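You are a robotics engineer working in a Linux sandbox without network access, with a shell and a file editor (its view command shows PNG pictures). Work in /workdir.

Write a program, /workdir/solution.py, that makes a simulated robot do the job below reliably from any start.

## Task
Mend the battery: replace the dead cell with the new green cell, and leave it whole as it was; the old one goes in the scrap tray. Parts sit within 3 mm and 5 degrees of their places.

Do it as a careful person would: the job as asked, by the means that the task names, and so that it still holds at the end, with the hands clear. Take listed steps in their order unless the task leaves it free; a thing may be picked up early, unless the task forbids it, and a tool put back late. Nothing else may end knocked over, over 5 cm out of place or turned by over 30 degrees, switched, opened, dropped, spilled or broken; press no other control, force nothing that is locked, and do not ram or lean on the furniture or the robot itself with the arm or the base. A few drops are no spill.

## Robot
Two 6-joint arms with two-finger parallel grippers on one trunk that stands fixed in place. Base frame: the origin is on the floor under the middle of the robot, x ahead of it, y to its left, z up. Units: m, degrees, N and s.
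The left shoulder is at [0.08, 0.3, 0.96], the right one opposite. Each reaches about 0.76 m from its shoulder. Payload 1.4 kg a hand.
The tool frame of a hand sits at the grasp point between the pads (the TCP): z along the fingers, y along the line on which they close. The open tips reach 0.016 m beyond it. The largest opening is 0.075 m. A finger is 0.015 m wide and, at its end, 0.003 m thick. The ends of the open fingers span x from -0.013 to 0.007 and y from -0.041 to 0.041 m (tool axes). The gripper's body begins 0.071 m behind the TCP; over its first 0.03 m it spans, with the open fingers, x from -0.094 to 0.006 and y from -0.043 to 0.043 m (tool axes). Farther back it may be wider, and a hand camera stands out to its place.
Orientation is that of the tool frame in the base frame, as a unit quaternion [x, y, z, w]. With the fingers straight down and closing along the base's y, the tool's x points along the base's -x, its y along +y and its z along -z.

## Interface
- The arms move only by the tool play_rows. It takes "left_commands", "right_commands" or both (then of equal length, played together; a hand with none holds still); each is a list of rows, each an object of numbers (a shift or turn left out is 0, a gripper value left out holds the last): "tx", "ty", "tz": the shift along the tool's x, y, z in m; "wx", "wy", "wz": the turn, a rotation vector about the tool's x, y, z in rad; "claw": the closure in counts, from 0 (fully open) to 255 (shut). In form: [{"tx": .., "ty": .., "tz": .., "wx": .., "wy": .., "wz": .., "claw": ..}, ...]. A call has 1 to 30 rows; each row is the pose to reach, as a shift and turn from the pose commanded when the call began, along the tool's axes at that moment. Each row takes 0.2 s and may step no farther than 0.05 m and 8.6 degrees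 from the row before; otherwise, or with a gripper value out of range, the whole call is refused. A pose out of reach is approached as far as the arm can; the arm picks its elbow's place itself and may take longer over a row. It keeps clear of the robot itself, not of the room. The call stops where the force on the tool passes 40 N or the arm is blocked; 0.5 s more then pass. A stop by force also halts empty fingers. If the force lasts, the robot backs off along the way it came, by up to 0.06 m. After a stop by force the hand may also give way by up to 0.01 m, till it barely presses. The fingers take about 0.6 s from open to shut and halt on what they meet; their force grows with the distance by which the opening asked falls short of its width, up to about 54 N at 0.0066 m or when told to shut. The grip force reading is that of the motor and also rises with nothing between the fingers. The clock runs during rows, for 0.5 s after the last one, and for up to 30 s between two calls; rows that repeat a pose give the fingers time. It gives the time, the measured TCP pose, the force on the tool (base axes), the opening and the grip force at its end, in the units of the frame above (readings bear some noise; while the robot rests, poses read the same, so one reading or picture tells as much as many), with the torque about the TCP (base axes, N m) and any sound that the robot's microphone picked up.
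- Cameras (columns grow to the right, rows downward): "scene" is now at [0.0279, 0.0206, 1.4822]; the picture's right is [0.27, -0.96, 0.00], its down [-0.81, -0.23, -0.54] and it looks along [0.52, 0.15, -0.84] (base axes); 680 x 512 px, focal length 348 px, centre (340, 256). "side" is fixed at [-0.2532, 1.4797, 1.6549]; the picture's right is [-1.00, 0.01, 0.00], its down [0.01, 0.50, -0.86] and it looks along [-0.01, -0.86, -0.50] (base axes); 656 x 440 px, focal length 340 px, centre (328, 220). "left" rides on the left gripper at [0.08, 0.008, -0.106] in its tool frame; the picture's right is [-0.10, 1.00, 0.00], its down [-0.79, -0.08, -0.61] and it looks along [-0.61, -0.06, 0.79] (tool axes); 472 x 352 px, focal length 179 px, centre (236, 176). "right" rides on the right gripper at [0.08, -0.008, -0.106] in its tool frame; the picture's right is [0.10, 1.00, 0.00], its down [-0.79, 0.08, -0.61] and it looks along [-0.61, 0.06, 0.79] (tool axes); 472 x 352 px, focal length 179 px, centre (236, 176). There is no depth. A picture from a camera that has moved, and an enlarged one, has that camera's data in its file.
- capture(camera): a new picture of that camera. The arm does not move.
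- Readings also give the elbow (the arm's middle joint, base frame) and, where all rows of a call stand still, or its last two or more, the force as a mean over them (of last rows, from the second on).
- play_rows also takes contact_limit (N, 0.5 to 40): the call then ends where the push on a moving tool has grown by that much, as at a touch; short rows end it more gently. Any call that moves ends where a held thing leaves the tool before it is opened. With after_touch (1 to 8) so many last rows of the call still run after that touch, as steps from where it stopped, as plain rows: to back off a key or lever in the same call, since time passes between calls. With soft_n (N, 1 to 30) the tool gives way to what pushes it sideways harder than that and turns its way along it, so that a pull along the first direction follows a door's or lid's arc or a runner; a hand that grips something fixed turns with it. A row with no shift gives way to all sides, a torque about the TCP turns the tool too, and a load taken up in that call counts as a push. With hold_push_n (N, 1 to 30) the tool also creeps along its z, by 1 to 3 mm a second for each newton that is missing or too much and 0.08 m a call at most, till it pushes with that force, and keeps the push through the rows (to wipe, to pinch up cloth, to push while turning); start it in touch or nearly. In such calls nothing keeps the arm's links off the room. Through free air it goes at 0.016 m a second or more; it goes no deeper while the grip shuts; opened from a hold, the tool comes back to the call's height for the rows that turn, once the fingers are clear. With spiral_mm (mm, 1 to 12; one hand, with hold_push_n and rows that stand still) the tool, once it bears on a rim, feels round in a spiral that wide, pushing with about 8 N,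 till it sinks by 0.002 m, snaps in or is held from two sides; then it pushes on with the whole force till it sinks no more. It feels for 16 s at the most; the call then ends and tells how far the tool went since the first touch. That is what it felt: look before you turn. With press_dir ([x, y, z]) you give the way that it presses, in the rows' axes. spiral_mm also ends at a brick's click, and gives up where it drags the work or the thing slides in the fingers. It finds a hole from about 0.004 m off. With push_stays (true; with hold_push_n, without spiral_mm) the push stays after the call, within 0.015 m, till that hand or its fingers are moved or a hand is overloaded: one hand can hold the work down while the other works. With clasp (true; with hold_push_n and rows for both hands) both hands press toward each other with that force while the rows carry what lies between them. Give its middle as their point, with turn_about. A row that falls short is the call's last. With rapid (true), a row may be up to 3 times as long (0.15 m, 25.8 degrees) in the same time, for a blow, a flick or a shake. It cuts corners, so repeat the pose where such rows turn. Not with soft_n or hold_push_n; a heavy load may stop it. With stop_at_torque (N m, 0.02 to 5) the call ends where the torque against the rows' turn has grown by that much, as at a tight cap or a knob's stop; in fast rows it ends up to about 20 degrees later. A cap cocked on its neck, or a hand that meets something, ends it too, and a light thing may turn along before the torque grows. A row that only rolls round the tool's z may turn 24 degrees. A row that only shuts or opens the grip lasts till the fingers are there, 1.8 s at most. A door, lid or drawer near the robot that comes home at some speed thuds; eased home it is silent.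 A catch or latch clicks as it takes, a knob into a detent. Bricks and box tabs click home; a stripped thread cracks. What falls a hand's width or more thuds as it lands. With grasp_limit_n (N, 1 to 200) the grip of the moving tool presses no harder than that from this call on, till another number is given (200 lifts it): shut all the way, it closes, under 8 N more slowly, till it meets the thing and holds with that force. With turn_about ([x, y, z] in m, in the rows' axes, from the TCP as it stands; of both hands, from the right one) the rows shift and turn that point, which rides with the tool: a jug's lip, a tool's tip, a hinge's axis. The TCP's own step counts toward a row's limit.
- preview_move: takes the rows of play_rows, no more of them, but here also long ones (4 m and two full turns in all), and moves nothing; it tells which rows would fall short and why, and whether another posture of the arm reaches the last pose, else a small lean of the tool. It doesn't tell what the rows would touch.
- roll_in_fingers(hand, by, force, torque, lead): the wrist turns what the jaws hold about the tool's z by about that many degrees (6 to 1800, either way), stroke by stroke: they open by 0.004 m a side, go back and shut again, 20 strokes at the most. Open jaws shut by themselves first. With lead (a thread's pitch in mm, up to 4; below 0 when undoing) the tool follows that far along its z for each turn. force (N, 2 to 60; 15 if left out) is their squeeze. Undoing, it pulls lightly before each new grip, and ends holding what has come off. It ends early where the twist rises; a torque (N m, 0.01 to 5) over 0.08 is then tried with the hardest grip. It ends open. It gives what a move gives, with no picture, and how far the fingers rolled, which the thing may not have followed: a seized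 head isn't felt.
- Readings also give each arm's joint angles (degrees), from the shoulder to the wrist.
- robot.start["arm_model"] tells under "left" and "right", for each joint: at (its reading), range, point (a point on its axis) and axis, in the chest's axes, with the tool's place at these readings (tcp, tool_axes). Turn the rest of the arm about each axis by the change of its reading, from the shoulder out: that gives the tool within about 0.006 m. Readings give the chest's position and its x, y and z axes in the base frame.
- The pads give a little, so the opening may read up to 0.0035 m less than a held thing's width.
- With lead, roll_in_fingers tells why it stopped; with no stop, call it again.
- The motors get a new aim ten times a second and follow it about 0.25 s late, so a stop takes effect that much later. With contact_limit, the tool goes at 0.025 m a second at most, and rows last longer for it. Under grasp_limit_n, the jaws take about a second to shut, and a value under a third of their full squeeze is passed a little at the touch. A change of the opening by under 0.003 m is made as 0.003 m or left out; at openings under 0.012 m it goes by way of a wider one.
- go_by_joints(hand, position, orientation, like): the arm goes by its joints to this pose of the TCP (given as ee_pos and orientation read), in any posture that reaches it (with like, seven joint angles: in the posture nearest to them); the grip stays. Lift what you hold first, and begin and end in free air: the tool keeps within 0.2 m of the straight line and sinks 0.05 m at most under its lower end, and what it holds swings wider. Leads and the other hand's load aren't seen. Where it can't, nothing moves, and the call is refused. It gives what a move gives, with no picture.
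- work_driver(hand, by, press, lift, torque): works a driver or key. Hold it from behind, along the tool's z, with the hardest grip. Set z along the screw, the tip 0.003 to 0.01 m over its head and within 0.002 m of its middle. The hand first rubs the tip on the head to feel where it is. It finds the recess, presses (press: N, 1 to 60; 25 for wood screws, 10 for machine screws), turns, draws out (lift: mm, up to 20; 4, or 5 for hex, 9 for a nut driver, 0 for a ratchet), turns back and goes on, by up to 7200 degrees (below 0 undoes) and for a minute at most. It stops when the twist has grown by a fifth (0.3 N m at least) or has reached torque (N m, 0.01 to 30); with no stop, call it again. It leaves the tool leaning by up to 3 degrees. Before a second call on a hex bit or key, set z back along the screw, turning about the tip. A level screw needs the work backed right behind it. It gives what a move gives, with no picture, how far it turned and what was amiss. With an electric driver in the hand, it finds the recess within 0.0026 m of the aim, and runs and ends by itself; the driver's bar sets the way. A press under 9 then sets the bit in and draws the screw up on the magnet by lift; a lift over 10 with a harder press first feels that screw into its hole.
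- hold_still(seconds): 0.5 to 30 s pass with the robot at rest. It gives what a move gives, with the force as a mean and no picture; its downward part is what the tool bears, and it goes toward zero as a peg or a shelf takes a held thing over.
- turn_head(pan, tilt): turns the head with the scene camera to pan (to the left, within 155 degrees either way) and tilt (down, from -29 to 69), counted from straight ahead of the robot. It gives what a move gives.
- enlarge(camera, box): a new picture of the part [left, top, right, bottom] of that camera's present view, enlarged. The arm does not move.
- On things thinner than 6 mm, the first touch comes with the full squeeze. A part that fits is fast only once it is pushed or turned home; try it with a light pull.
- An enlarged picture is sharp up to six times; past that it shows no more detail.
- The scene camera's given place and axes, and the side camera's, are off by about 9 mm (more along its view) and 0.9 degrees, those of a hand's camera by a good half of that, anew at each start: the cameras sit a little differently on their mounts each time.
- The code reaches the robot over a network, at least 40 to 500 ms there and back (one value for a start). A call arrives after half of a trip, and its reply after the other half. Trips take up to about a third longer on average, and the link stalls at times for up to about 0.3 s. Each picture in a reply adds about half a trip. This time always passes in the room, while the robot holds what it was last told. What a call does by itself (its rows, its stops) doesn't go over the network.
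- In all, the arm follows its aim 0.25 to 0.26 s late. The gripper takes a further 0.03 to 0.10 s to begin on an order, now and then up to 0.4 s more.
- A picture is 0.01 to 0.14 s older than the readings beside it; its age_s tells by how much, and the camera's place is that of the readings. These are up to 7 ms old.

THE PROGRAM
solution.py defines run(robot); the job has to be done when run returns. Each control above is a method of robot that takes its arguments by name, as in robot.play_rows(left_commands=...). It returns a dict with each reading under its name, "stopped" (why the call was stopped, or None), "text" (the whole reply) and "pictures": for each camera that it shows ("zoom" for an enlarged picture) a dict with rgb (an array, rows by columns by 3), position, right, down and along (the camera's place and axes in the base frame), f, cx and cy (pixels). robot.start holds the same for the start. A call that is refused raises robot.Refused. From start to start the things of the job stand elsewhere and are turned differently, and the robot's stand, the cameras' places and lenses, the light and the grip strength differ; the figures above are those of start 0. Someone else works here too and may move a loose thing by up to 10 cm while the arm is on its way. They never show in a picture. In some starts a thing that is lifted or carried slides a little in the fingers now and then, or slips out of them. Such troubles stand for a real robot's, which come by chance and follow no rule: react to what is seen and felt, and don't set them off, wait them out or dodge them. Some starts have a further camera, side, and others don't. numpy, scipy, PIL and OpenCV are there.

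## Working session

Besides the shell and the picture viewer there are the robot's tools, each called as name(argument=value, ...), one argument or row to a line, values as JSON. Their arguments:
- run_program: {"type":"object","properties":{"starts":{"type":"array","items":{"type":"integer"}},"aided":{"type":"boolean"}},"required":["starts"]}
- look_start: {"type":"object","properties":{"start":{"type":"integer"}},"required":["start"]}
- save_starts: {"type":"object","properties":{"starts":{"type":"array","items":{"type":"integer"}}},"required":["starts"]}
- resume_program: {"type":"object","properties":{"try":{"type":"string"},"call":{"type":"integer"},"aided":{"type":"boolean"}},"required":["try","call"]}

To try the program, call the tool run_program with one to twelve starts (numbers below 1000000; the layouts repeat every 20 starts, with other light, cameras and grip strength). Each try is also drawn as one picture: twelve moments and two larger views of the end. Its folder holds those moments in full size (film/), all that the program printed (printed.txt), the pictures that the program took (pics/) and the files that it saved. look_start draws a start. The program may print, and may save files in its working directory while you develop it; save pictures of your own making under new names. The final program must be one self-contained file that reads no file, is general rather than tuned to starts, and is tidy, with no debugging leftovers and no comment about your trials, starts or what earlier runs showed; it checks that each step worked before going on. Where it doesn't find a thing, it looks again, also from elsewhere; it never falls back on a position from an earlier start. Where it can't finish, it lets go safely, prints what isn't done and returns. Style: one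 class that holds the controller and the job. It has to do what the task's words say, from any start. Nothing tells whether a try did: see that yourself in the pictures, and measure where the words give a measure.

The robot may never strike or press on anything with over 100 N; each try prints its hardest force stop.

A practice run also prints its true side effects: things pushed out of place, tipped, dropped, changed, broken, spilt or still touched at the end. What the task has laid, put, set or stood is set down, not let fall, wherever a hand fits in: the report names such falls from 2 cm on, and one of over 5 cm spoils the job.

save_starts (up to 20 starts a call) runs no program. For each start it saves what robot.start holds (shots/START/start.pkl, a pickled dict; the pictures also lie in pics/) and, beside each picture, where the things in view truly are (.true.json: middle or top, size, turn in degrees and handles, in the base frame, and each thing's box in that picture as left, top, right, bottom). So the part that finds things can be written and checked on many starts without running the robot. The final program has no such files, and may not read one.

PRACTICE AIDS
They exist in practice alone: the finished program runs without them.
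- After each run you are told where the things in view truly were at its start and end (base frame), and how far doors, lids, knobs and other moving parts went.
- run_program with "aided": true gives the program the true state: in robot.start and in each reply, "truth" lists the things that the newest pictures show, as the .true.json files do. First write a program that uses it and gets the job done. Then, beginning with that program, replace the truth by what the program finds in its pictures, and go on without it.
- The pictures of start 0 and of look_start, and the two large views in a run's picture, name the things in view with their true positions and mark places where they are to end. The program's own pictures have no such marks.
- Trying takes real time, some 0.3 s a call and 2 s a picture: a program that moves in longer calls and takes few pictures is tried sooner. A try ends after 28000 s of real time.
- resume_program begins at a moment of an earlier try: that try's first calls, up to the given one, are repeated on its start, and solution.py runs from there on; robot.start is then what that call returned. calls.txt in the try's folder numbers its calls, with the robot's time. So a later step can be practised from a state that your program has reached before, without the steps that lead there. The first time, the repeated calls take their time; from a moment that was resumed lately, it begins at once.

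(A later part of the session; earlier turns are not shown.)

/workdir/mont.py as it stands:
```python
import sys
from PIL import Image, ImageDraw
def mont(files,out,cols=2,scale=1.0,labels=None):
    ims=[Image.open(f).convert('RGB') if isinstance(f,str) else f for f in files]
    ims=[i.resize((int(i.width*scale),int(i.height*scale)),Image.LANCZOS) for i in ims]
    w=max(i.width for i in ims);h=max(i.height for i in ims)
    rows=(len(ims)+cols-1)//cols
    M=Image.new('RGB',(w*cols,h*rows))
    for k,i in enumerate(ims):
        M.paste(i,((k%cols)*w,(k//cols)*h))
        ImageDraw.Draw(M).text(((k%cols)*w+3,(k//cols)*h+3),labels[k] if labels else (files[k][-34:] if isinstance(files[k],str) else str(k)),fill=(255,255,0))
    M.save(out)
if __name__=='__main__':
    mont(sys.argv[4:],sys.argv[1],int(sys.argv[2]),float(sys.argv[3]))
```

run_program(
  starts=[166,167,168,169,171,172,173,174,176,177,180,182],
)

```text
start 166: the program ran to its end; ended at 343 s after 271 calls; force stops 0; side effects: none; picture: runs/059_start166/film.png
truly, at the start (base frame, m): battery shell middle [0.449, 0.251, 0.755], turned -21.0 degrees; green cell middle [0.395, 0.041, 0.749], turned -23.0 degrees; black battery cover middle [0.435, 0.256, 0.766], turned -21.0 degrees; scrap tray top [0.557, -0.072, 0.744], turned -45.0 degrees; red controller card middle [0.224, 0.431, 0.786], turned -45.0 degrees; cradle middle [0.264, 0.228, 0.747], turned -45.0 degrees; white dust filter middle [0.182, 0.472, 0.79], turned -45.0 degrees; fan rack middle [0.182, 0.472, 0.75], turned -45.0 degrees; red bumper middle [0.109, 0.366, 0.747], turned -45.0 degrees; case fan middle [0.144, 0.511, 0.781], turned -45.0 degrees; yellow bumper middle [0.076, 0.399, 0.747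], turned -45.0 degrees; scrap tray middle [0.557, -0.072, 0.752], turned -45.0 degrees; green bumper middle [0.044, 0.431, 0.747], turned -45.0 degrees; leaflet middle [0.726, 0.356, 0.873], turned -49.0 degrees
truly, at the end (base frame, m): battery shell middle [0.446, 0.251, 0.755], turned -21.0 degrees; green cell middle [0.43, 0.252, 0.757], turned -21.0 degrees; black battery cover middle [0.432, 0.256, 0.766], turned -21.0 degrees; dead cell middle [0.559, -0.08, 0.753], turned -30.0 degrees; scrap tray top [0.557, -0.073, 0.744], turned -45.0 degrees; red controller card middle [0.224, 0.431, 0.786], turned -45.0 degrees; white dust filter middle [0.182, 0.472, 0.79], turned -45.0 degrees; case fan middle [0.144, 0.511, 0.781], turned -45.0 degrees; fan rack middle [0.182, 0.472, 0.75], turned -45.0 degrees; red bumper middle [0.109, 0.366, 0.747], turned -45.0 degrees; yellow bumper middle [0.076, 0.399, 0.747], turned -45.0 degrees; green bumper middle [0.044, 0.431, 0.747], turned -45.0 degrees; cradle middle [0.264, 0.228, 0.747], turned -45.0 degrees; drive store base middle [-0.005, 0.631, 0.814], turned -45.0 degrees; top bar middle [0.073, 0.709, 0.753], turned -45.0 degrees; leaflet middle [0.21, 0.846, 0.873], turned -45.0 degrees
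The battery is mended, and the dead cell is in the scrap tray.

start 167: the program ran to its end; ended at 362 s after 275 calls; force stops 0; side effects: none; picture: runs/059_start167/film.png
truly, at the start (base frame, m): battery shell middle [0.528, 0.181, 0.755], turned -56.0 degrees; green cell middle [0.49, 0.105, 0.749], turned -52.0 degrees; black battery cover middle [0.519, 0.193, 0.766], turned -56.0 degrees; scrap tray top [0.593, -0.107, 0.744], turned -45.0 degrees; cradle middle [0.299, 0.193, 0.747], turned -45.0 degrees; red controller card middle [0.259, 0.396, 0.786], turned -45.0 degrees; blue bumper middle [0.177, 0.298, 0.747], turned -45.0 degrees; white dust filter middle [0.218, 0.437, 0.79], turned -45.0 degrees; fan rack middle [0.218, 0.437, 0.75], turned -45.0 degrees; yellow bumper middle [0.112, 0.363, 0.747], turned -45.0 degrees; case fan middle [0.18, 0.475, 0.781], turned -45.0 degrees; green bumper middle [0.079, 0.396, 0.747], turned -45.0 degrees; scrap tray middle [0.593, -0.107, 0.752], turned -45.0 degrees; black knurled nut middle [0.018, 0.441, 0.748], turned -45.0 degrees; leaflet middle [0.708, 0.28, 0.873], turned -41.0 degrees
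truly, at the end (base frame, m): battery shell middle [0.524, 0.175, 0.755], turned -57.0 degrees; green cell middle [0.511, 0.184, 0.757], turned -57.0 degrees; black battery cover middle [0.515, 0.188, 0.766], turned -57.0 degrees; dead cell middle [0.598, -0.109, 0.753], turned 150.0 degrees; scrap tray top [0.593, -0.107, 0.744], turned -45.0 degrees; red controller card middle [0.259, 0.396, 0.786], turned -45.0 degrees; white dust filter middle [0.218, 0.437, 0.79], turned -45.0 degrees; case fan middle [0.18, 0.475, 0.781], turned -45.0 degrees; fan rack middle [0.218, 0.437, 0.75], turned -45.0 degrees; yellow bumper middle [0.112, 0.363, 0.747], turned -45.0 degrees; blue bumper middle [0.177, 0.298, 0.747], turned -45.0 degrees; green bumper middle [0.079, 0.396, 0.747], turned -45.0 degrees; black knurled nut middle [0.018, 0.441, 0.748], turned -45.0 degrees; drive store base middle [0.03, 0.596, 0.814], turned -45.0 degrees; cradle middle [0.299, 0.193, 0.747], turned -45.0 degrees; top bar middle [0.108, 0.674, 0.753], turned -45.0 degrees
The battery is mended, and the dead cell is in the scrap tray.

start 168: the program ran to its end; ended at 363 s after 300 calls; force stops 0; side effects: none; picture: runs/059_start168/film.png
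truly, at the start (base frame, m): battery shell middle [0.579, 0.296, 0.755], turned -39.0 degrees; green cell middle [0.437, 0.161, 0.749], turned -140.0 degrees; black battery cover middle [0.568, 0.306, 0.766], turned -39.0 degrees; scrap tray top [0.633, 0.06, 0.744], turned -95.0 degrees; blue bumper middle [0.247, 0.369, 0.747], turned -45.0 degrees; red bumper middle [0.215, 0.402, 0.747], turned -45.0 degrees; red controller card middle [0.33, 0.467, 0.786], turned -45.0 degrees; cradle middle [0.37, 0.264, 0.747], turned -45.0 degrees; yellow bumper middle [0.182, 0.434, 0.747], turned -45.0 degrees; white dust filter middle [0.288, 0.508, 0.79], turned -45.0 degrees; green bumper middle [0.15, 0.467, 0.747], turned -45.0 degrees; fan rack middle [0.288, 0.508, 0.75], turned -45.0 degrees; case fan middle [0.25, 0.546, 0.781], turned -45.0 degrees; scrap tray middle [0.633, 0.06, 0.752], turned -95.0 degrees; drive store base middle [0.101, 0.667, 0.814], turned -45.0 degrees
truly, at the end (base frame, m): battery shell middle [0.574, 0.293, 0.755], turned -39.0 degrees; green cell middle [0.559, 0.298, 0.757], turned -39.0 degrees; black battery cover middle [0.562, 0.302, 0.766], turned -39.0 degrees; dead cell middle [0.631, 0.075, 0.753], turned -50.0 degrees; scrap tray top [0.633, 0.06, 0.744], turned -95.0 degrees; white dust filter middle [0.288, 0.508, 0.79], turned -45.0 degrees; red controller card middle [0.33, 0.467, 0.786], turned -45.0 degrees; case fan middle [0.25, 0.546, 0.781], turned -45.0 degrees; yellow bumper middle [0.182, 0.434, 0.747], turned -45.0 degrees; red bumper middle [0.215, 0.402, 0.747], turned -45.0 degrees; green bumper middle [0.15, 0.467, 0.747], turned -45.0 degrees; blue bumper middle [0.247, 0.369, 0.747], turned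 -45.0 degrees; fan rack middle [0.288, 0.508, 0.75], turned -45.0 degrees; cradle middle [0.37, 0.264, 0.747], turned -45.0 degrees; drive store base middle [0.101, 0.667, 0.814], turned -45.0 degrees; top bar middle [0.179, 0.745, 0.753], turned -45.0 degrees
The battery is mended, and the dead cell is in the scrap tray.

start 169: the program ran to its end; ended at 391 s after 305 calls; force stops 0; side effects: none; picture: runs/059_start169/film.png
truly, at the start (base frame, m): battery shell middle [0.457, 0.257, 0.755], turned -58.0 degrees; green cell middle [0.489, 0.016, 0.749], turned -131.0 degrees; black battery cover middle [0.449, 0.269, 0.766], turned -58.0 degrees; scrap tray top [0.627, 0.095, 0.744], turned 169.0 degrees; red controller card middle [0.294, 0.431, 0.786], turned -45.0 degrees; cradle middle [0.334, 0.228, 0.747], turned -45.0 degrees; blue bumper middle [0.212, 0.334, 0.747], turned -45.0 degrees; red bumper middle [0.18, 0.366, 0.747], turned -45.0 degrees; white dust filter middle [0.253, 0.472, 0.79], turned -45.0 degrees; yellow bumper middle [0.147, 0.399, 0.747], turned -45.0 degrees; fan rack middle [0.253, 0.472, 0.75], turned -45.0 degrees; case fan middle [0.215, 0.511, 0.781], turned -45.0 degrees; green bumper middle [0.115, 0.431, 0.747], turned -45.0 degrees; scrap tray middle [0.627, 0.095, 0.752], turned 169.0 degrees
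truly, at the end (base frame, m): battery shell middle [0.461, 0.253, 0.755], turned -58.0 degrees; green cell middle [0.449, 0.264, 0.757], turned -58.0 degrees; black battery cover middle [0.453, 0.266, 0.766], turned -58.0 degrees; dead cell middle [0.636, 0.093, 0.753], turned -11.0 degrees; scrap tray top [0.627, 0.095, 0.744], turned 169.0 degrees; red controller card middle [0.294, 0.431, 0.786], turned -45.0 degrees; white dust filter middle [0.253, 0.472, 0.79], turned -45.0 degrees; case fan middle [0.215, 0.511, 0.781], turned -45.0 degrees; fan rack middle [0.253, 0.472, 0.75], turned -45.0 degrees; yellow bumper middle [0.147, 0.399, 0.747], turned -45.0 degrees; red bumper middle [0.18, 0.366, 0.747], turned -45.0 degrees; green bumper middle [0.115, 0.431, 0.747], turned -45.0 degrees; blue bumper middle [0.212, 0.334, 0.747], turned -45.0 degrees; cradle middle [0.334, 0.228, 0.747], turned -45.0 degrees; drive store base middle [0.066, 0.631, 0.814], turned -45.0 degrees; top bar middle [0.144, 0.709, 0.753], turned -45.0 degrees
Trouble: the new cell is not where it should be
The battery is mended, and the dead cell is in the scrap tray.

start 171: the program ran to its end; ended at 381 s after 303 calls; force stops 0; side effects: none; picture: runs/059_start171/film.png
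truly, at the start (base frame, m): battery shell middle [0.577, 0.253, 0.755], turned -53.0 degrees; green cell middle [0.421, 0.158, 0.749], turned -71.0 degrees; black battery cover middle [0.568, 0.265, 0.766], turned -53.0 degrees; scrap tray top [0.55, 0.103, 0.744], turned 46.0 degrees; cradle middle [0.334, 0.299, 0.747], turned -45.0 degrees; blue bumper middle [0.212, 0.404, 0.747], turned -45.0 degrees; red controller card middle [0.294, 0.502, 0.786], turned -45.0 degrees; red bumper middle [0.18, 0.437, 0.747], turned -45.0 degrees; yellow bumper middle [0.147, 0.47, 0.747], turned -45.0 degrees; white dust filter middle [0.253, 0.543, 0.79], turned -45.0 degrees; fan rack middle [0.253, 0.543, 0.75], turned -45.0 degrees; green bumper middle [0.115, 0.502, 0.747], turned -45.0 degrees; case fan middle [0.215, 0.581, 0.781], turned -45.0 degrees; scrap tray middle [0.55, 0.103, 0.752], turned 46.0 degrees
truly, at the end (base frame, m): battery shell middle [0.576, 0.252, 0.755], turned -52.0 degrees; green cell middle [0.562, 0.26, 0.757], turned -52.0 degrees; black battery cover middle [0.566, 0.264, 0.766], turned -52.0 degrees; dead cell middle [0.552, 0.104, 0.753], turned 17.0 degrees; scrap tray top [0.55, 0.103, 0.744], turned 46.0 degrees; red controller card middle [0.294, 0.502, 0.786], turned -45.0 degrees; white dust filter middle [0.253, 0.543, 0.79], turned -45.0 degrees; blue bumper middle [0.212, 0.404, 0.747], turned -45.0 degrees; red bumper middle [0.18, 0.437, 0.747], turned -45.0 degrees; yellow bumper middle [0.147, 0.47, 0.747], turned -45.0 degrees; case fan middle [0.215, 0.581, 0.781], turned -45.0 degrees; green bumper middle [0.115, 0.502, 0.747], turned -45.0 degrees; fan rack middle [0.253, 0.543, 0.75], turned -45.0 degrees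; cradle middle [0.334, 0.299, 0.747], turned -45.0 degrees; drive store base middle [0.066, 0.702, 0.814], turned -45.0 degrees; top bar middle [0.144, 0.78, 0.753], turned -45.0 degrees
The battery is mended, and the dead cell is in the scrap tray.

start 172: the program ran to its end; ended at 370 s after 281 calls; force stops 0; side effects: none; picture: runs/059_start172/film.png
truly, at the start (base frame, m): battery shell middle [0.463, 0.17, 0.755], turned -29.0 degrees; green cell middle [0.442, 0.027, 0.749], turned -130.0 degrees; black battery cover middle [0.45, 0.177, 0.766], turned -29.0 degrees; scrap tray top [0.593, -0.107, 0.744], turned -45.0 degrees; cradle middle [0.299, 0.193, 0.747], turned -45.0 degrees; red controller card middle [0.259, 0.396, 0.786], turned -45.0 degrees; blue bumper middle [0.177, 0.298, 0.747], turned -45.0 degrees; red bumper middle [0.144, 0.331, 0.747], turned -45.0 degrees; white dust filter middle [0.218, 0.437, 0.79], turned -45.0 degrees; leaflet middle [0.615, 0.333, 0.873], turned -40.0 degrees; fan rack middle [0.218, 0.437, 0.75], turned -45.0 degrees; scrap tray middle [0.593, -0.107, 0.752], turned -45.0 degrees; yellow bumper middle [0.112, 0.363, 0.747], turned -45.0 degrees; case fan middle [0.18, 0.475, 0.781], turned -45.0 degrees; green bumper middle [0.079, 0.396, 0.747], turned -45.0 degrees; black knurled nut middle [0.018, 0.441, 0.748], turned -45.0 degrees
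truly, at the end (base frame, m): battery shell middle [0.459, 0.168, 0.755], turned -29.0 degrees; green cell middle [0.444, 0.171, 0.757], turned -29.0 degrees; black battery cover middle [0.446, 0.175, 0.766], turned -29.0 degrees; dead cell middle [0.594, -0.11, 0.753], turned -30.0 degrees; scrap tray top [0.593, -0.107, 0.744], turned -45.0 degrees; red controller card middle [0.259, 0.396, 0.786], turned -45.0 degrees; white dust filter middle [0.218, 0.437, 0.79], turned -45.0 degrees; case fan middle [0.18, 0.475, 0.781], turned -45.0 degrees; fan rack middle [0.218, 0.437, 0.75], turned -45.0 degrees; red bumper middle [0.144, 0.331, 0.747], turned -45.0 degrees; yellow bumper middle [0.112, 0.363, 0.747], turned -45.0 degrees; blue bumper middle [0.177, 0.298, 0.747], turned -45.0 degrees; green bumper middle [0.079, 0.396, 0.747], turned -45.0 degrees; black knurled nut middle [0.018, 0.441, 0.748], turned -45.0 degrees; drive store base middle [0.03, 0.596, 0.814], turned -45.0 degrees; cradle middle [0.299, 0.193, 0.747], turned -45.0 degrees
The battery is mended, and the dead cell is in the scrap tray.

start 173: the program ran to its end; ended at 343 s after 285 calls; force stops 0; side effects: none; picture: runs/059_start173/film.png
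truly, at the start (base frame, m): battery shell middle [0.543, 0.16, 0.755], turned -31.0 degrees; green cell middle [0.356, 0.156, 0.749], turned -17.0 degrees; black battery cover middle [0.53, 0.168, 0.766], turned -31.0 degrees; scrap tray top [0.435, 0.047, 0.744], turned -145.0 degrees; cradle middle [0.264, 0.228, 0.747], turned -45.0 degrees; scrap tray middle [0.435, 0.047, 0.752], turned -145.0 degrees; red controller card middle [0.224, 0.431, 0.786], turned -45.0 degrees; blue bumper middle [0.141, 0.334, 0.747], turned -45.0 degrees; red bumper middle [0.109, 0.366, 0.747], turned -45.0 degrees; white dust filter middle [0.182, 0.472, 0.79], turned -45.0 degrees; fan rack middle [0.182, 0.472, 0.75], turned -45.0 degrees; yellow bumper middle [0.076, 0.399, 0.747], turned -45.0 degrees; case fan middle [0.144, 0.511, 0.781], turned -45.0 degrees; leaflet middle [0.674, 0.385, 0.873], turned -28.0 degrees; green bumper middle [0.044, 0.431, 0.747], turned -45.0 degrees
truly, at the end (base frame, m): battery shell middle [0.545, 0.164, 0.755], turned -30.0 degrees; black battery cover middle [0.532, 0.172, 0.766], turned -30.0 degrees; dead cell middle [0.437, 0.049, 0.753], turned 35.0 degrees; scrap tray top [0.435, 0.047, 0.744], turned -144.0 degrees; red controller card middle [0.224, 0.431, 0.786], turned -45.0 degrees; white dust filter middle [0.182, 0.472, 0.79], turned -45.0 degrees; case fan middle [0.144, 0.511, 0.781], turned -45.0 degrees; fan rack middle [0.182, 0.472, 0.75], turned -45.0 degrees; blue bumper middle [0.141, 0.334, 0.747], turned -45.0 degrees; red bumper middle [0.109, 0.366, 0.747], turned -45.0 degrees; yellow bumper middle [0.076, 0.399, 0.747], turned -45.0 degrees; green bumper middle [0.044, 0.431, 0.747], turned -45.0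 degrees; cradle middle [0.264, 0.228, 0.747], turned -45.0 degrees; drive store base middle [-0.005, 0.631, 0.814], turned -45.0 degrees; top bar middle [0.073, 0.709, 0.753], turned -45.0 degrees; scrap tray middle [0.435, 0.047, 0.752], turned -144.0 degrees
The battery is mended, and the dead cell is in the scrap tray.

start 174: the program ran to its end; ended at 424 s after 285 calls; force stops 0; side effects: none; picture: runs/059_start174/film.png
truly, at the start (base frame, m): battery shell middle [0.39, 0.313, 0.755], turned -32.0 degrees; green cell middle [0.202, 0.307, 0.749], turned -138.0 degrees; black battery cover middle [0.378, 0.321, 0.766], turned -32.0 degrees; scrap tray top [0.538, 0.153, 0.744], turned -133.0 degrees; red controller card middle [0.224, 0.431, 0.786], turned -45.0 degrees; cradle middle [0.264, 0.228, 0.747], turned -45.0 degrees; blue bumper middle [0.141, 0.334, 0.747], turned -45.0 degrees; white dust filter middle [0.182, 0.472, 0.79], turned -45.0 degrees; red bumper middle [0.109, 0.366, 0.747], turned -45.0 degrees; fan rack middle [0.182, 0.472, 0.75], turned -45.0 degrees; yellow bumper middle [0.076, 0.399, 0.747], turned -45.0 degrees; case fan middle [0.144, 0.511, 0.781], turned -45.0 degrees; green bumper middle [0.044, 0.431, 0.747], turned -45.0 degrees; scrap tray middle [0.538, 0.153, 0.752], turned -133.0 degrees; black knurled nut middle [-0.018, 0.476, 0.748], turned -45.0 degrees
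truly, at the end (base frame, m): battery shell middle [0.397, 0.32, 0.755], turned -32.0 degrees; black battery cover middle [0.384, 0.328, 0.766], turned -32.0 degrees; dead cell middle [0.54, 0.152, 0.753], turned 46.0 degrees; scrap tray top [0.538, 0.153, 0.744], turned -133.0 degrees; red controller card middle [0.224, 0.431, 0.786], turned -45.0 degrees; white dust filter middle [0.182, 0.472, 0.79], turned -45.0 degrees; case fan middle [0.144, 0.511, 0.781], turned -45.0 degrees; fan rack middle [0.182, 0.472, 0.75], turned -45.0 degrees; red bumper middle [0.109, 0.366, 0.747], turned -45.0 degrees; yellow bumper middle [0.076, 0.399, 0.747], turned -45.0 degrees; green bumper middle [0.044, 0.431, 0.747], turned -45.0 degrees; cradle middle [0.264, 0.228, 0.747], turned -45.0 degrees; black knurled nut middle [-0.018, 0.476, 0.748], turned -45.0 degrees; drive store base middle [-0.005, 0.631, 0.814], turned -45.0 degrees; top bar middle [0.073, 0.709, 0.753], turned -45.0 degrees; leaflet middle [0.21, 0.846, 0.873], turned -45.0 degrees
The battery is mended, and the dead cell is in the scrap tray.

start 176: the program ran to its end; ended at 314 s after 275 calls; force stops 0; side effects: none; picture: runs/059_start176/film.png
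truly, at the start (base frame, m): battery shell middle [0.466, 0.164, 0.755], turned -64.0 degrees; green cell middle [0.369, -0.021, 0.749], turned -12.0 degrees; black battery cover middle [0.459, 0.178, 0.766], turned -64.0 degrees; scrap tray top [0.569, -0.116, 0.744], turned -77.0 degrees; red controller card middle [0.294, 0.29, 0.786], turned -45.0 degrees; white dust filter middle [0.253, 0.331, 0.79], turned -45.0 degrees; blue bumper middle [0.212, 0.192, 0.747], turned -45.0 degrees; cradle middle [0.334, 0.087, 0.747], turned -45.0 degrees; fan rack middle [0.253, 0.331, 0.75], turned -45.0 degrees; red bumper middle [0.18, 0.225, 0.747], turned -45.0 degrees; case fan middle [0.215, 0.369, 0.781], turned -45.0 degrees; yellow bumper middle [0.147, 0.257, 0.747], turned -45.0 degrees; scrap tray middle [0.569, -0.116, 0.752], turned -77.0 degrees; drive store base middle [0.076, 0.458, 0.822], turned -27.0 degrees
truly, at the end (base frame, m): battery shell middle [0.467, 0.177, 0.755], turned -63.0 degrees; green cell middle [0.455, 0.188, 0.757], turned -63.0 degrees; black battery cover middle [0.46, 0.19, 0.766], turned -63.0 degrees; dead cell middle [0.568, -0.116, 0.753], turned -63.0 degrees; scrap tray top [0.569, -0.116, 0.744], turned -77.0 degrees; case fan middle [0.215, 0.369, 0.781], turned -45.0 degrees; white dust filter middle [0.253, 0.331, 0.79], turned -45.0 degrees; red controller card middle [0.294, 0.29, 0.786], turned -45.0 degrees; fan rack middle [0.253, 0.331, 0.75], turned -45.0 degrees; drive store base middle [0.076, 0.458, 0.822], turned -27.0 degrees; top bar middle [0.144, 0.568, 0.753], turned -45.0 degrees; leaflet middle [0.281, 0.705, 0.873], turned -45.0 degrees; red bumper middle [0.18, 0.225, 0.747], turned -45.0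 degrees; blue bumper middle [0.212, 0.192, 0.747], turned -45.0 degrees; green banded hard disk middle [-0.042, 0.64, 0.796], turned -45.0 degrees; cradle middle [0.334, 0.087, 0.747], turned -45.0 degrees
Trouble: the new cell is not where it should be
The battery is mended, and the dead cell is in the scrap tray.

start 177: the program ran to its end; ended at 316 s after 284 calls; force stops 0; side effects: none; picture: runs/059_start177/film.png
truly, at the start (base frame, m): battery shell middle [0.564, 0.261, 0.755], turned -77.0 degrees; green cell middle [0.423, 0.409, 0.749], turned -110.0 degrees; black battery cover middle [0.56, 0.275, 0.766], turned -77.0 degrees; scrap tray top [0.628, -0.001, 0.744], turned -45.0 degrees; cradle middle [0.334, 0.299, 0.747], turned -45.0 degrees; blue bumper middle [0.212, 0.404, 0.747], turned -45.0 degrees; red controller card middle [0.294, 0.502, 0.786], turned -45.0 degrees; red bumper middle [0.18, 0.437, 0.747], turned -45.0 degrees; yellow bumper middle [0.147, 0.47, 0.747], turned -45.0 degrees; white dust filter middle [0.253, 0.543, 0.79], turned -45.0 degrees; fan rack middle [0.253, 0.543, 0.75], turned -45.0 degrees; green bumper middle [0.115, 0.502, 0.747], turned -45.0 degrees; case fan middle [0.215, 0.581, 0.781], turned -45.0 degrees; scrap tray middle [0.628, -0.001, 0.752], turned -45.0 degrees; black knurled nut middle [0.053, 0.547, 0.748], turned -45.0 degrees
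truly, at the end (base frame, m): battery shell middle [0.57, 0.264, 0.755], turned -77.0 degrees; green cell middle [0.561, 0.277, 0.757], turned -77.0 degrees; black battery cover middle [0.566, 0.278, 0.766], turned -76.0 degrees; dead cell middle [0.635, -0.006, 0.753], turned -13.0 degrees; scrap tray top [0.628, -0.001, 0.744], turned -45.0 degrees; red controller card middle [0.294, 0.502, 0.786], turned -45.0 degrees; white dust filter middle [0.253, 0.543, 0.79], turned -45.0 degrees; red bumper middle [0.18, 0.437, 0.747], turned -45.0 degrees; blue bumper middle [0.212, 0.404, 0.747], turned -45.0 degrees; yellow bumper middle [0.147, 0.47, 0.747], turned -45.0 degrees; case fan middle [0.215, 0.581, 0.781], turned -45.0 degrees; green bumper middle [0.115, 0.502, 0.747], turned -45.0 degrees; fan rack middle [0.253, 0.543, 0.75], turned -45.0 degrees; cradle middle [0.334, 0.299, 0.747], turned -45.0 degrees; drive store base middle [0.066, 0.702, 0.814], turned -45.0 degrees; top bar middle [0.144, 0.78, 0.753], turned -45.0 degrees
The battery is mended, and the dead cell is in the scrap tray.

start 180: the program ran to its end; ended at 500 s after 300 calls; force stops 0; side effects: none; picture: runs/059_start180/film.png
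truly, at the start (base frame, m): battery shell middle [0.487, 0.237, 0.755], turned -25.0 degrees; green cell middle [0.381, 0.15, 0.749], turned 66.0 degrees; black battery cover middle [0.473, 0.244, 0.766], turned -25.0 degrees; scrap tray top [0.64, 0.035, 0.744], turned 90.0 degrees; cradle middle [0.334, 0.228, 0.747], turned -45.0 degrees; red controller card middle [0.294, 0.431, 0.786], turned -45.0 degrees; blue bumper middle [0.212, 0.334, 0.747], turned -45.0 degrees; red bumper middle [0.18, 0.366, 0.747], turned -45.0 degrees; white dust filter middle [0.253, 0.472, 0.79], turned -45.0 degrees; yellow bumper middle [0.147, 0.399, 0.747], turned -45.0 degrees; fan rack middle [0.253, 0.472, 0.75], turned -45.0 degrees; case fan middle [0.215, 0.511, 0.781], turned -45.0 degrees; green bumper middle [0.115, 0.431, 0.747], turned -45.0 degrees; black knurled nut middle [0.053, 0.476, 0.748], turned -45.0 degrees; scrap tray middle [0.64, 0.035, 0.752], turned 90.0 degrees
truly, at the end (base frame, m): battery shell middle [0.49, 0.237, 0.755], turned -25.0 degrees; green cell middle [0.475, 0.238, 0.757], turned -25.0 degrees; black battery cover middle [0.476, 0.243, 0.766], turned -25.0 degrees; dead cell middle [0.639, 0.032, 0.753], turned -46.0 degrees; scrap tray top [0.64, 0.035, 0.744], turned 90.0 degrees; red controller card middle [0.294, 0.431, 0.786], turned -45.0 degrees; white dust filter middle [0.253, 0.472, 0.79], turned -45.0 degrees; case fan middle [0.215, 0.511, 0.781], turned -45.0 degrees; fan rack middle [0.253, 0.472, 0.75], turned -45.0 degrees; red bumper middle [0.18, 0.366, 0.747], turned -45.0 degrees; yellow bumper middle [0.147, 0.399, 0.747], turned -45.0 degrees; blue bumper middle [0.212, 0.334, 0.747], turned -45.0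 degrees; green bumper middle [0.115, 0.431, 0.747], turned -45.0 degrees; black knurled nut middle [0.053, 0.476, 0.748], turned -45.0 degrees; cradle middle [0.334, 0.228, 0.747], turned -45.0 degrees; drive store base middle [0.066, 0.631, 0.814], turned -45.0 degrees
Trouble: the battery is not where it should be
The battery is mended, and the dead cell is in the scrap tray.

start 182: the program ran to its end; ended at 364 s after 292 calls; force stops 0; side effects: none; picture: runs/059_start182/film.png
truly, at the start (base frame, m): battery shell middle [0.485, 0.209, 0.755], turned -16.0 degrees; green cell middle [0.344, 0.119, 0.752], turned 145.0 degrees; black battery cover middle [0.471, 0.213, 0.766], turned -16.0 degrees; scrap tray top [0.407, 0.047, 0.744], turned 43.0 degrees; red controller card middle [0.259, 0.396, 0.786], turned -45.0 degrees; scrap tray middle [0.407, 0.047, 0.752], turned 43.0 degrees; white dust filter middle [0.218, 0.437, 0.79], turned -45.0 degrees; cradle middle [0.296, 0.168, 0.747], turned -50.0 degrees; blue bumper middle [0.177, 0.298, 0.747], turned -45.0 degrees; red bumper middle [0.144, 0.331, 0.747], turned -45.0 degrees; fan rack middle [0.218, 0.437, 0.75], turned -45.0 degrees; case fan middle [0.18, 0.475, 0.781], turned -45.0 degrees; green bumper middle [0.079, 0.396, 0.747], turned -45.0 degrees; leaflet middle [0.716, 0.284, 0.873], turned -44.0 degrees
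truly, at the end (base frame, m): battery shell middle [0.487, 0.206, 0.755], turned -16.0 degrees; green cell middle [0.471, 0.205, 0.757], turned -16.0 degrees; black battery cover middle [0.473, 0.21, 0.766], turned -16.0 degrees; dead cell middle [0.409, 0.047, 0.753], turned 43.0 degrees; scrap tray top [0.407, 0.047, 0.744], turned 43.0 degrees; red controller card middle [0.259, 0.396, 0.786], turned -45.0 degrees; white dust filter middle [0.218, 0.437, 0.79], turned -45.0 degrees; case fan middle [0.18, 0.475, 0.781], turned -45.0 degrees; fan rack middle [0.218, 0.437, 0.75], turned -45.0 degrees; blue bumper middle [0.177, 0.298, 0.747], turned -45.0 degrees; green bumper middle [0.079, 0.396, 0.747], turned -45.0 degrees; drive store base middle [0.03, 0.596, 0.814], turned -45.0 degrees; top bar middle [0.108, 0.674, 0.753], turned -45.0 degrees; cradle middle [0.296, 0.168, 0.747], turned -50.0 degrees; leaflet middle [0.245, 0.811, 0.873], turned -45.0 degrees; scrap tray middle [0.407, 0.047, 0.752], turned 43.0 degrees
Trouble: the cover slipped out of the fingers
The battery is mended, and the dead cell is in the scrap tray.
```

```bash
cd /workdir; ls runs/059_start182/pics | grep png | tail -32 | tr '\n' ' '; cat runs/059_start182/pics/$(ls runs/059_start182/pics | grep json | tail -1) | head -c 600; grep -h -i -E "hardest|force" runs/059_*/printed.txt | head -3; python3 - <<'EOF'
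import glob,json
from mont import mont
from PIL import Image
ims=[];lab=[]
for d in sorted(glob.glob('runs/059_*')):
    z=sorted(glob.glob(d+'/pics/*zoom*.png'))[-2:]
    for f in z:
        i=Image.open(f).convert('RGB'); i.thumbnail((250,200)); ims.append(i); lab.append(d[-3:])
mont(ims,'m1.png',6,1.0,lab)
EOF
```

```text
252_zoom.png 253_left.png 255_zoom.png 256_left.png 262_zoom.png 263_left.png 267_zoom.png 268_zoom.png 272_zoom.png 273_left.png 275_zoom.png 276_left.png 281_zoom.png 282_left.png 286_zoom.png 287_left.png 290_zoom.png 291_left.png 299_zoom.png 300_left.png 303_zoom.png 304_left.png 308_zoom.png 309_left.png 313_zoom.png 314_left.png 318_zoom.png 319_left.png 325_zoom.png 326_left.png 328_zoom.png 329_zoom.png {"position": [0.0193, 0.0326, 1.4784], "right": [0.4468, -0.8946, 0.0], "down": [-0.7753, -0.3872, -0.499], "along": [0.4464, 0.223, -0.8666], "f": 1725.9, "cx": 21.5, "cy": 160.7, "age_s": 0.124}
```

View /workdir/m1.png

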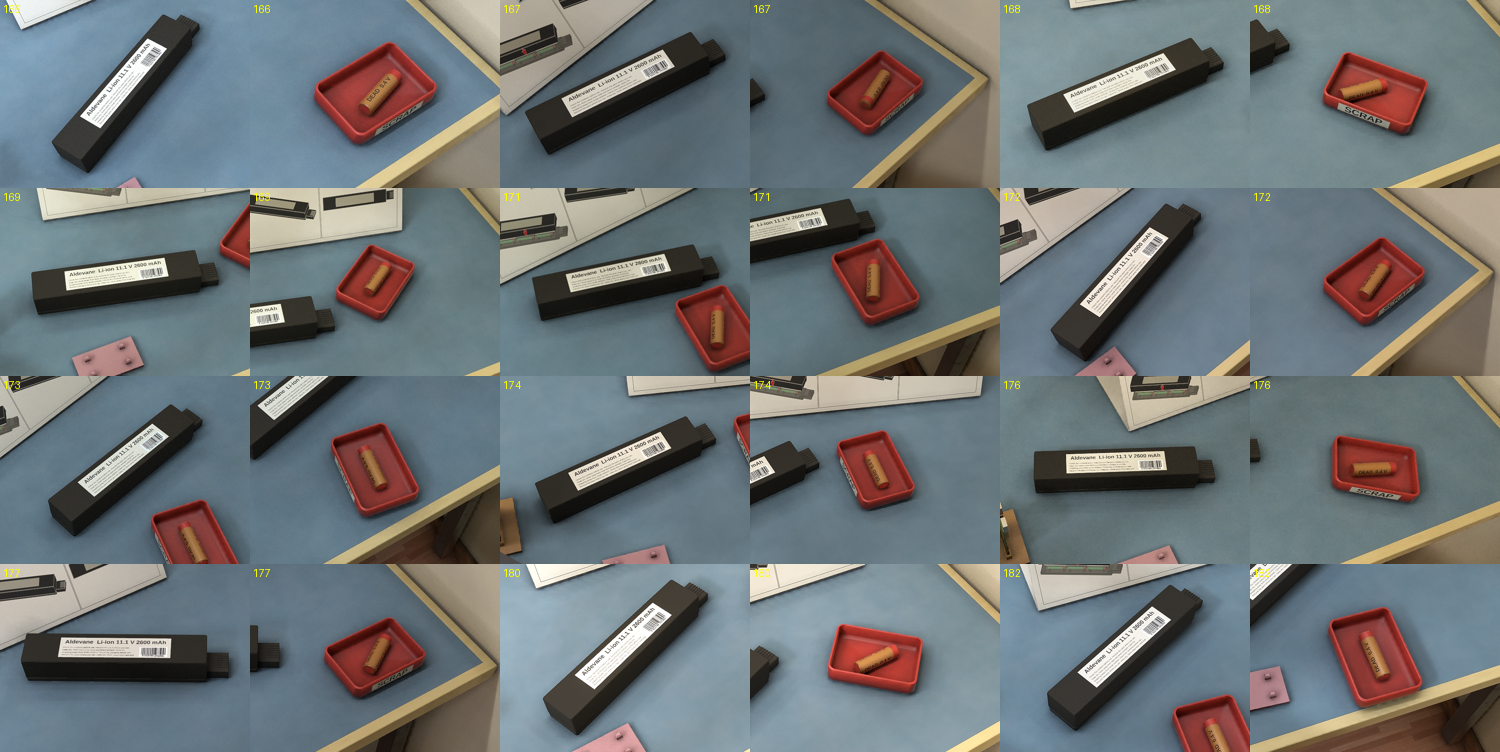

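```bash
cd /workdir; python3 - <<'EOF'
import glob,numpy as np
from mont import mont
from PIL import Image
ims=[];lab=[]
for d in sorted(glob.glob('runs/059_*')):
    z=sorted(glob.glob(d+'/pics/*zoom*.png')); z=z[len(z)*2//3:]
    g=[]
    for f in z:
        a=np.array(Image.open(f).convert('RGB')).astype(float)+4
        g.append(((a[...,1]>1.45*a[...,0])&(a[...,1]>1.35*a[...,2])&(a[...,1]>50)).mean())
    g=np.array(g); k=np.flatnonzero(g>0.42*g.max())
    for j in (k[-1],):
        i=Image.open(z[j]).convert('RGB'); i.thumbnail((380,290)); ims.append(i); lab.append(d[-3:]+' '+z[j][-12:])
mont(ims,'m1.png',4,1.0,lab)
EOF
```

```text
(no output)
```

View /workdir/m1.png

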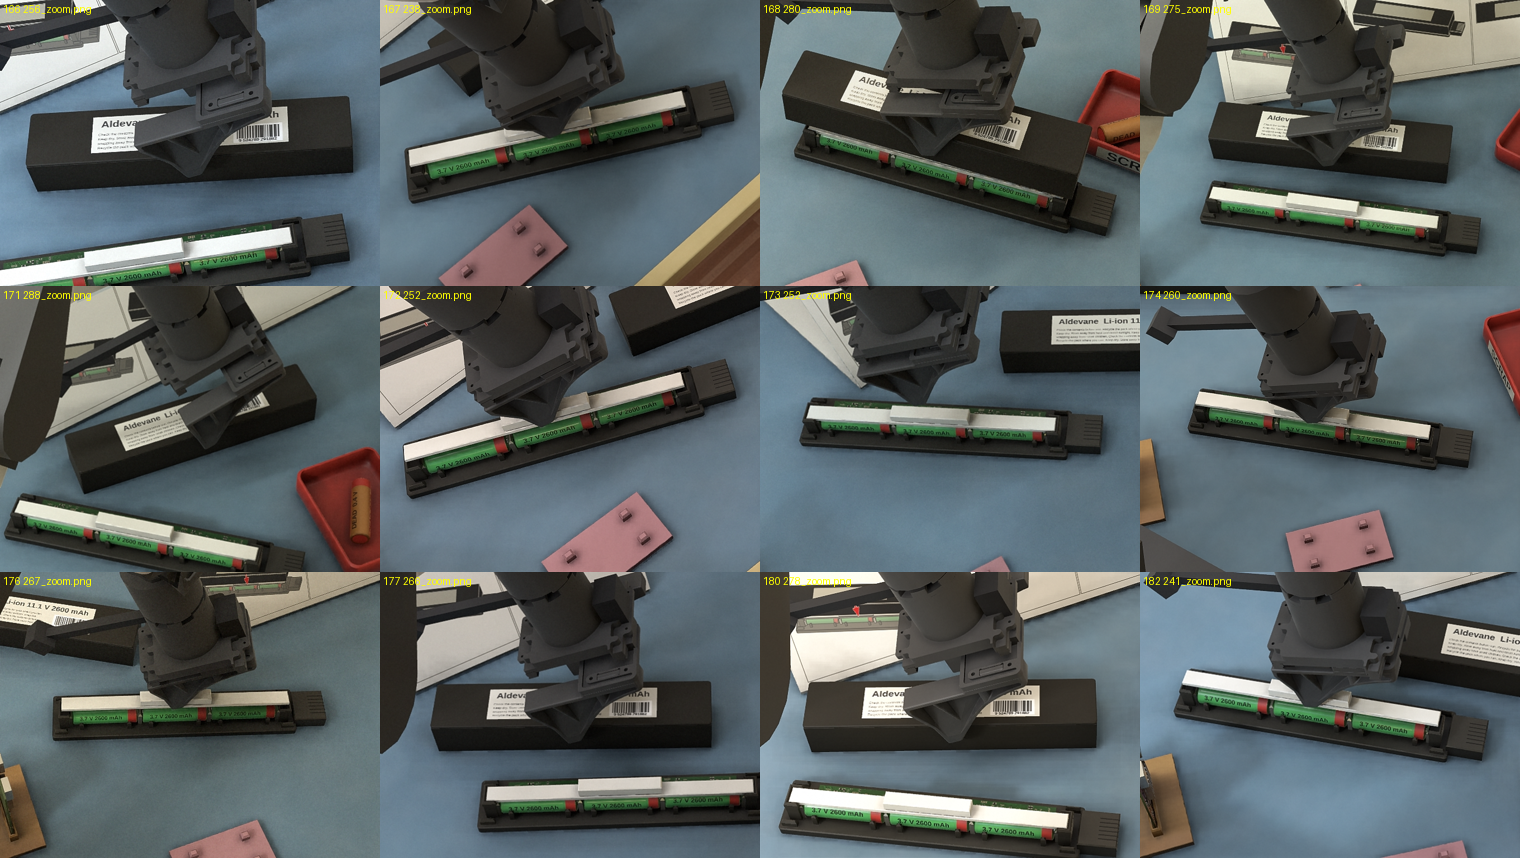

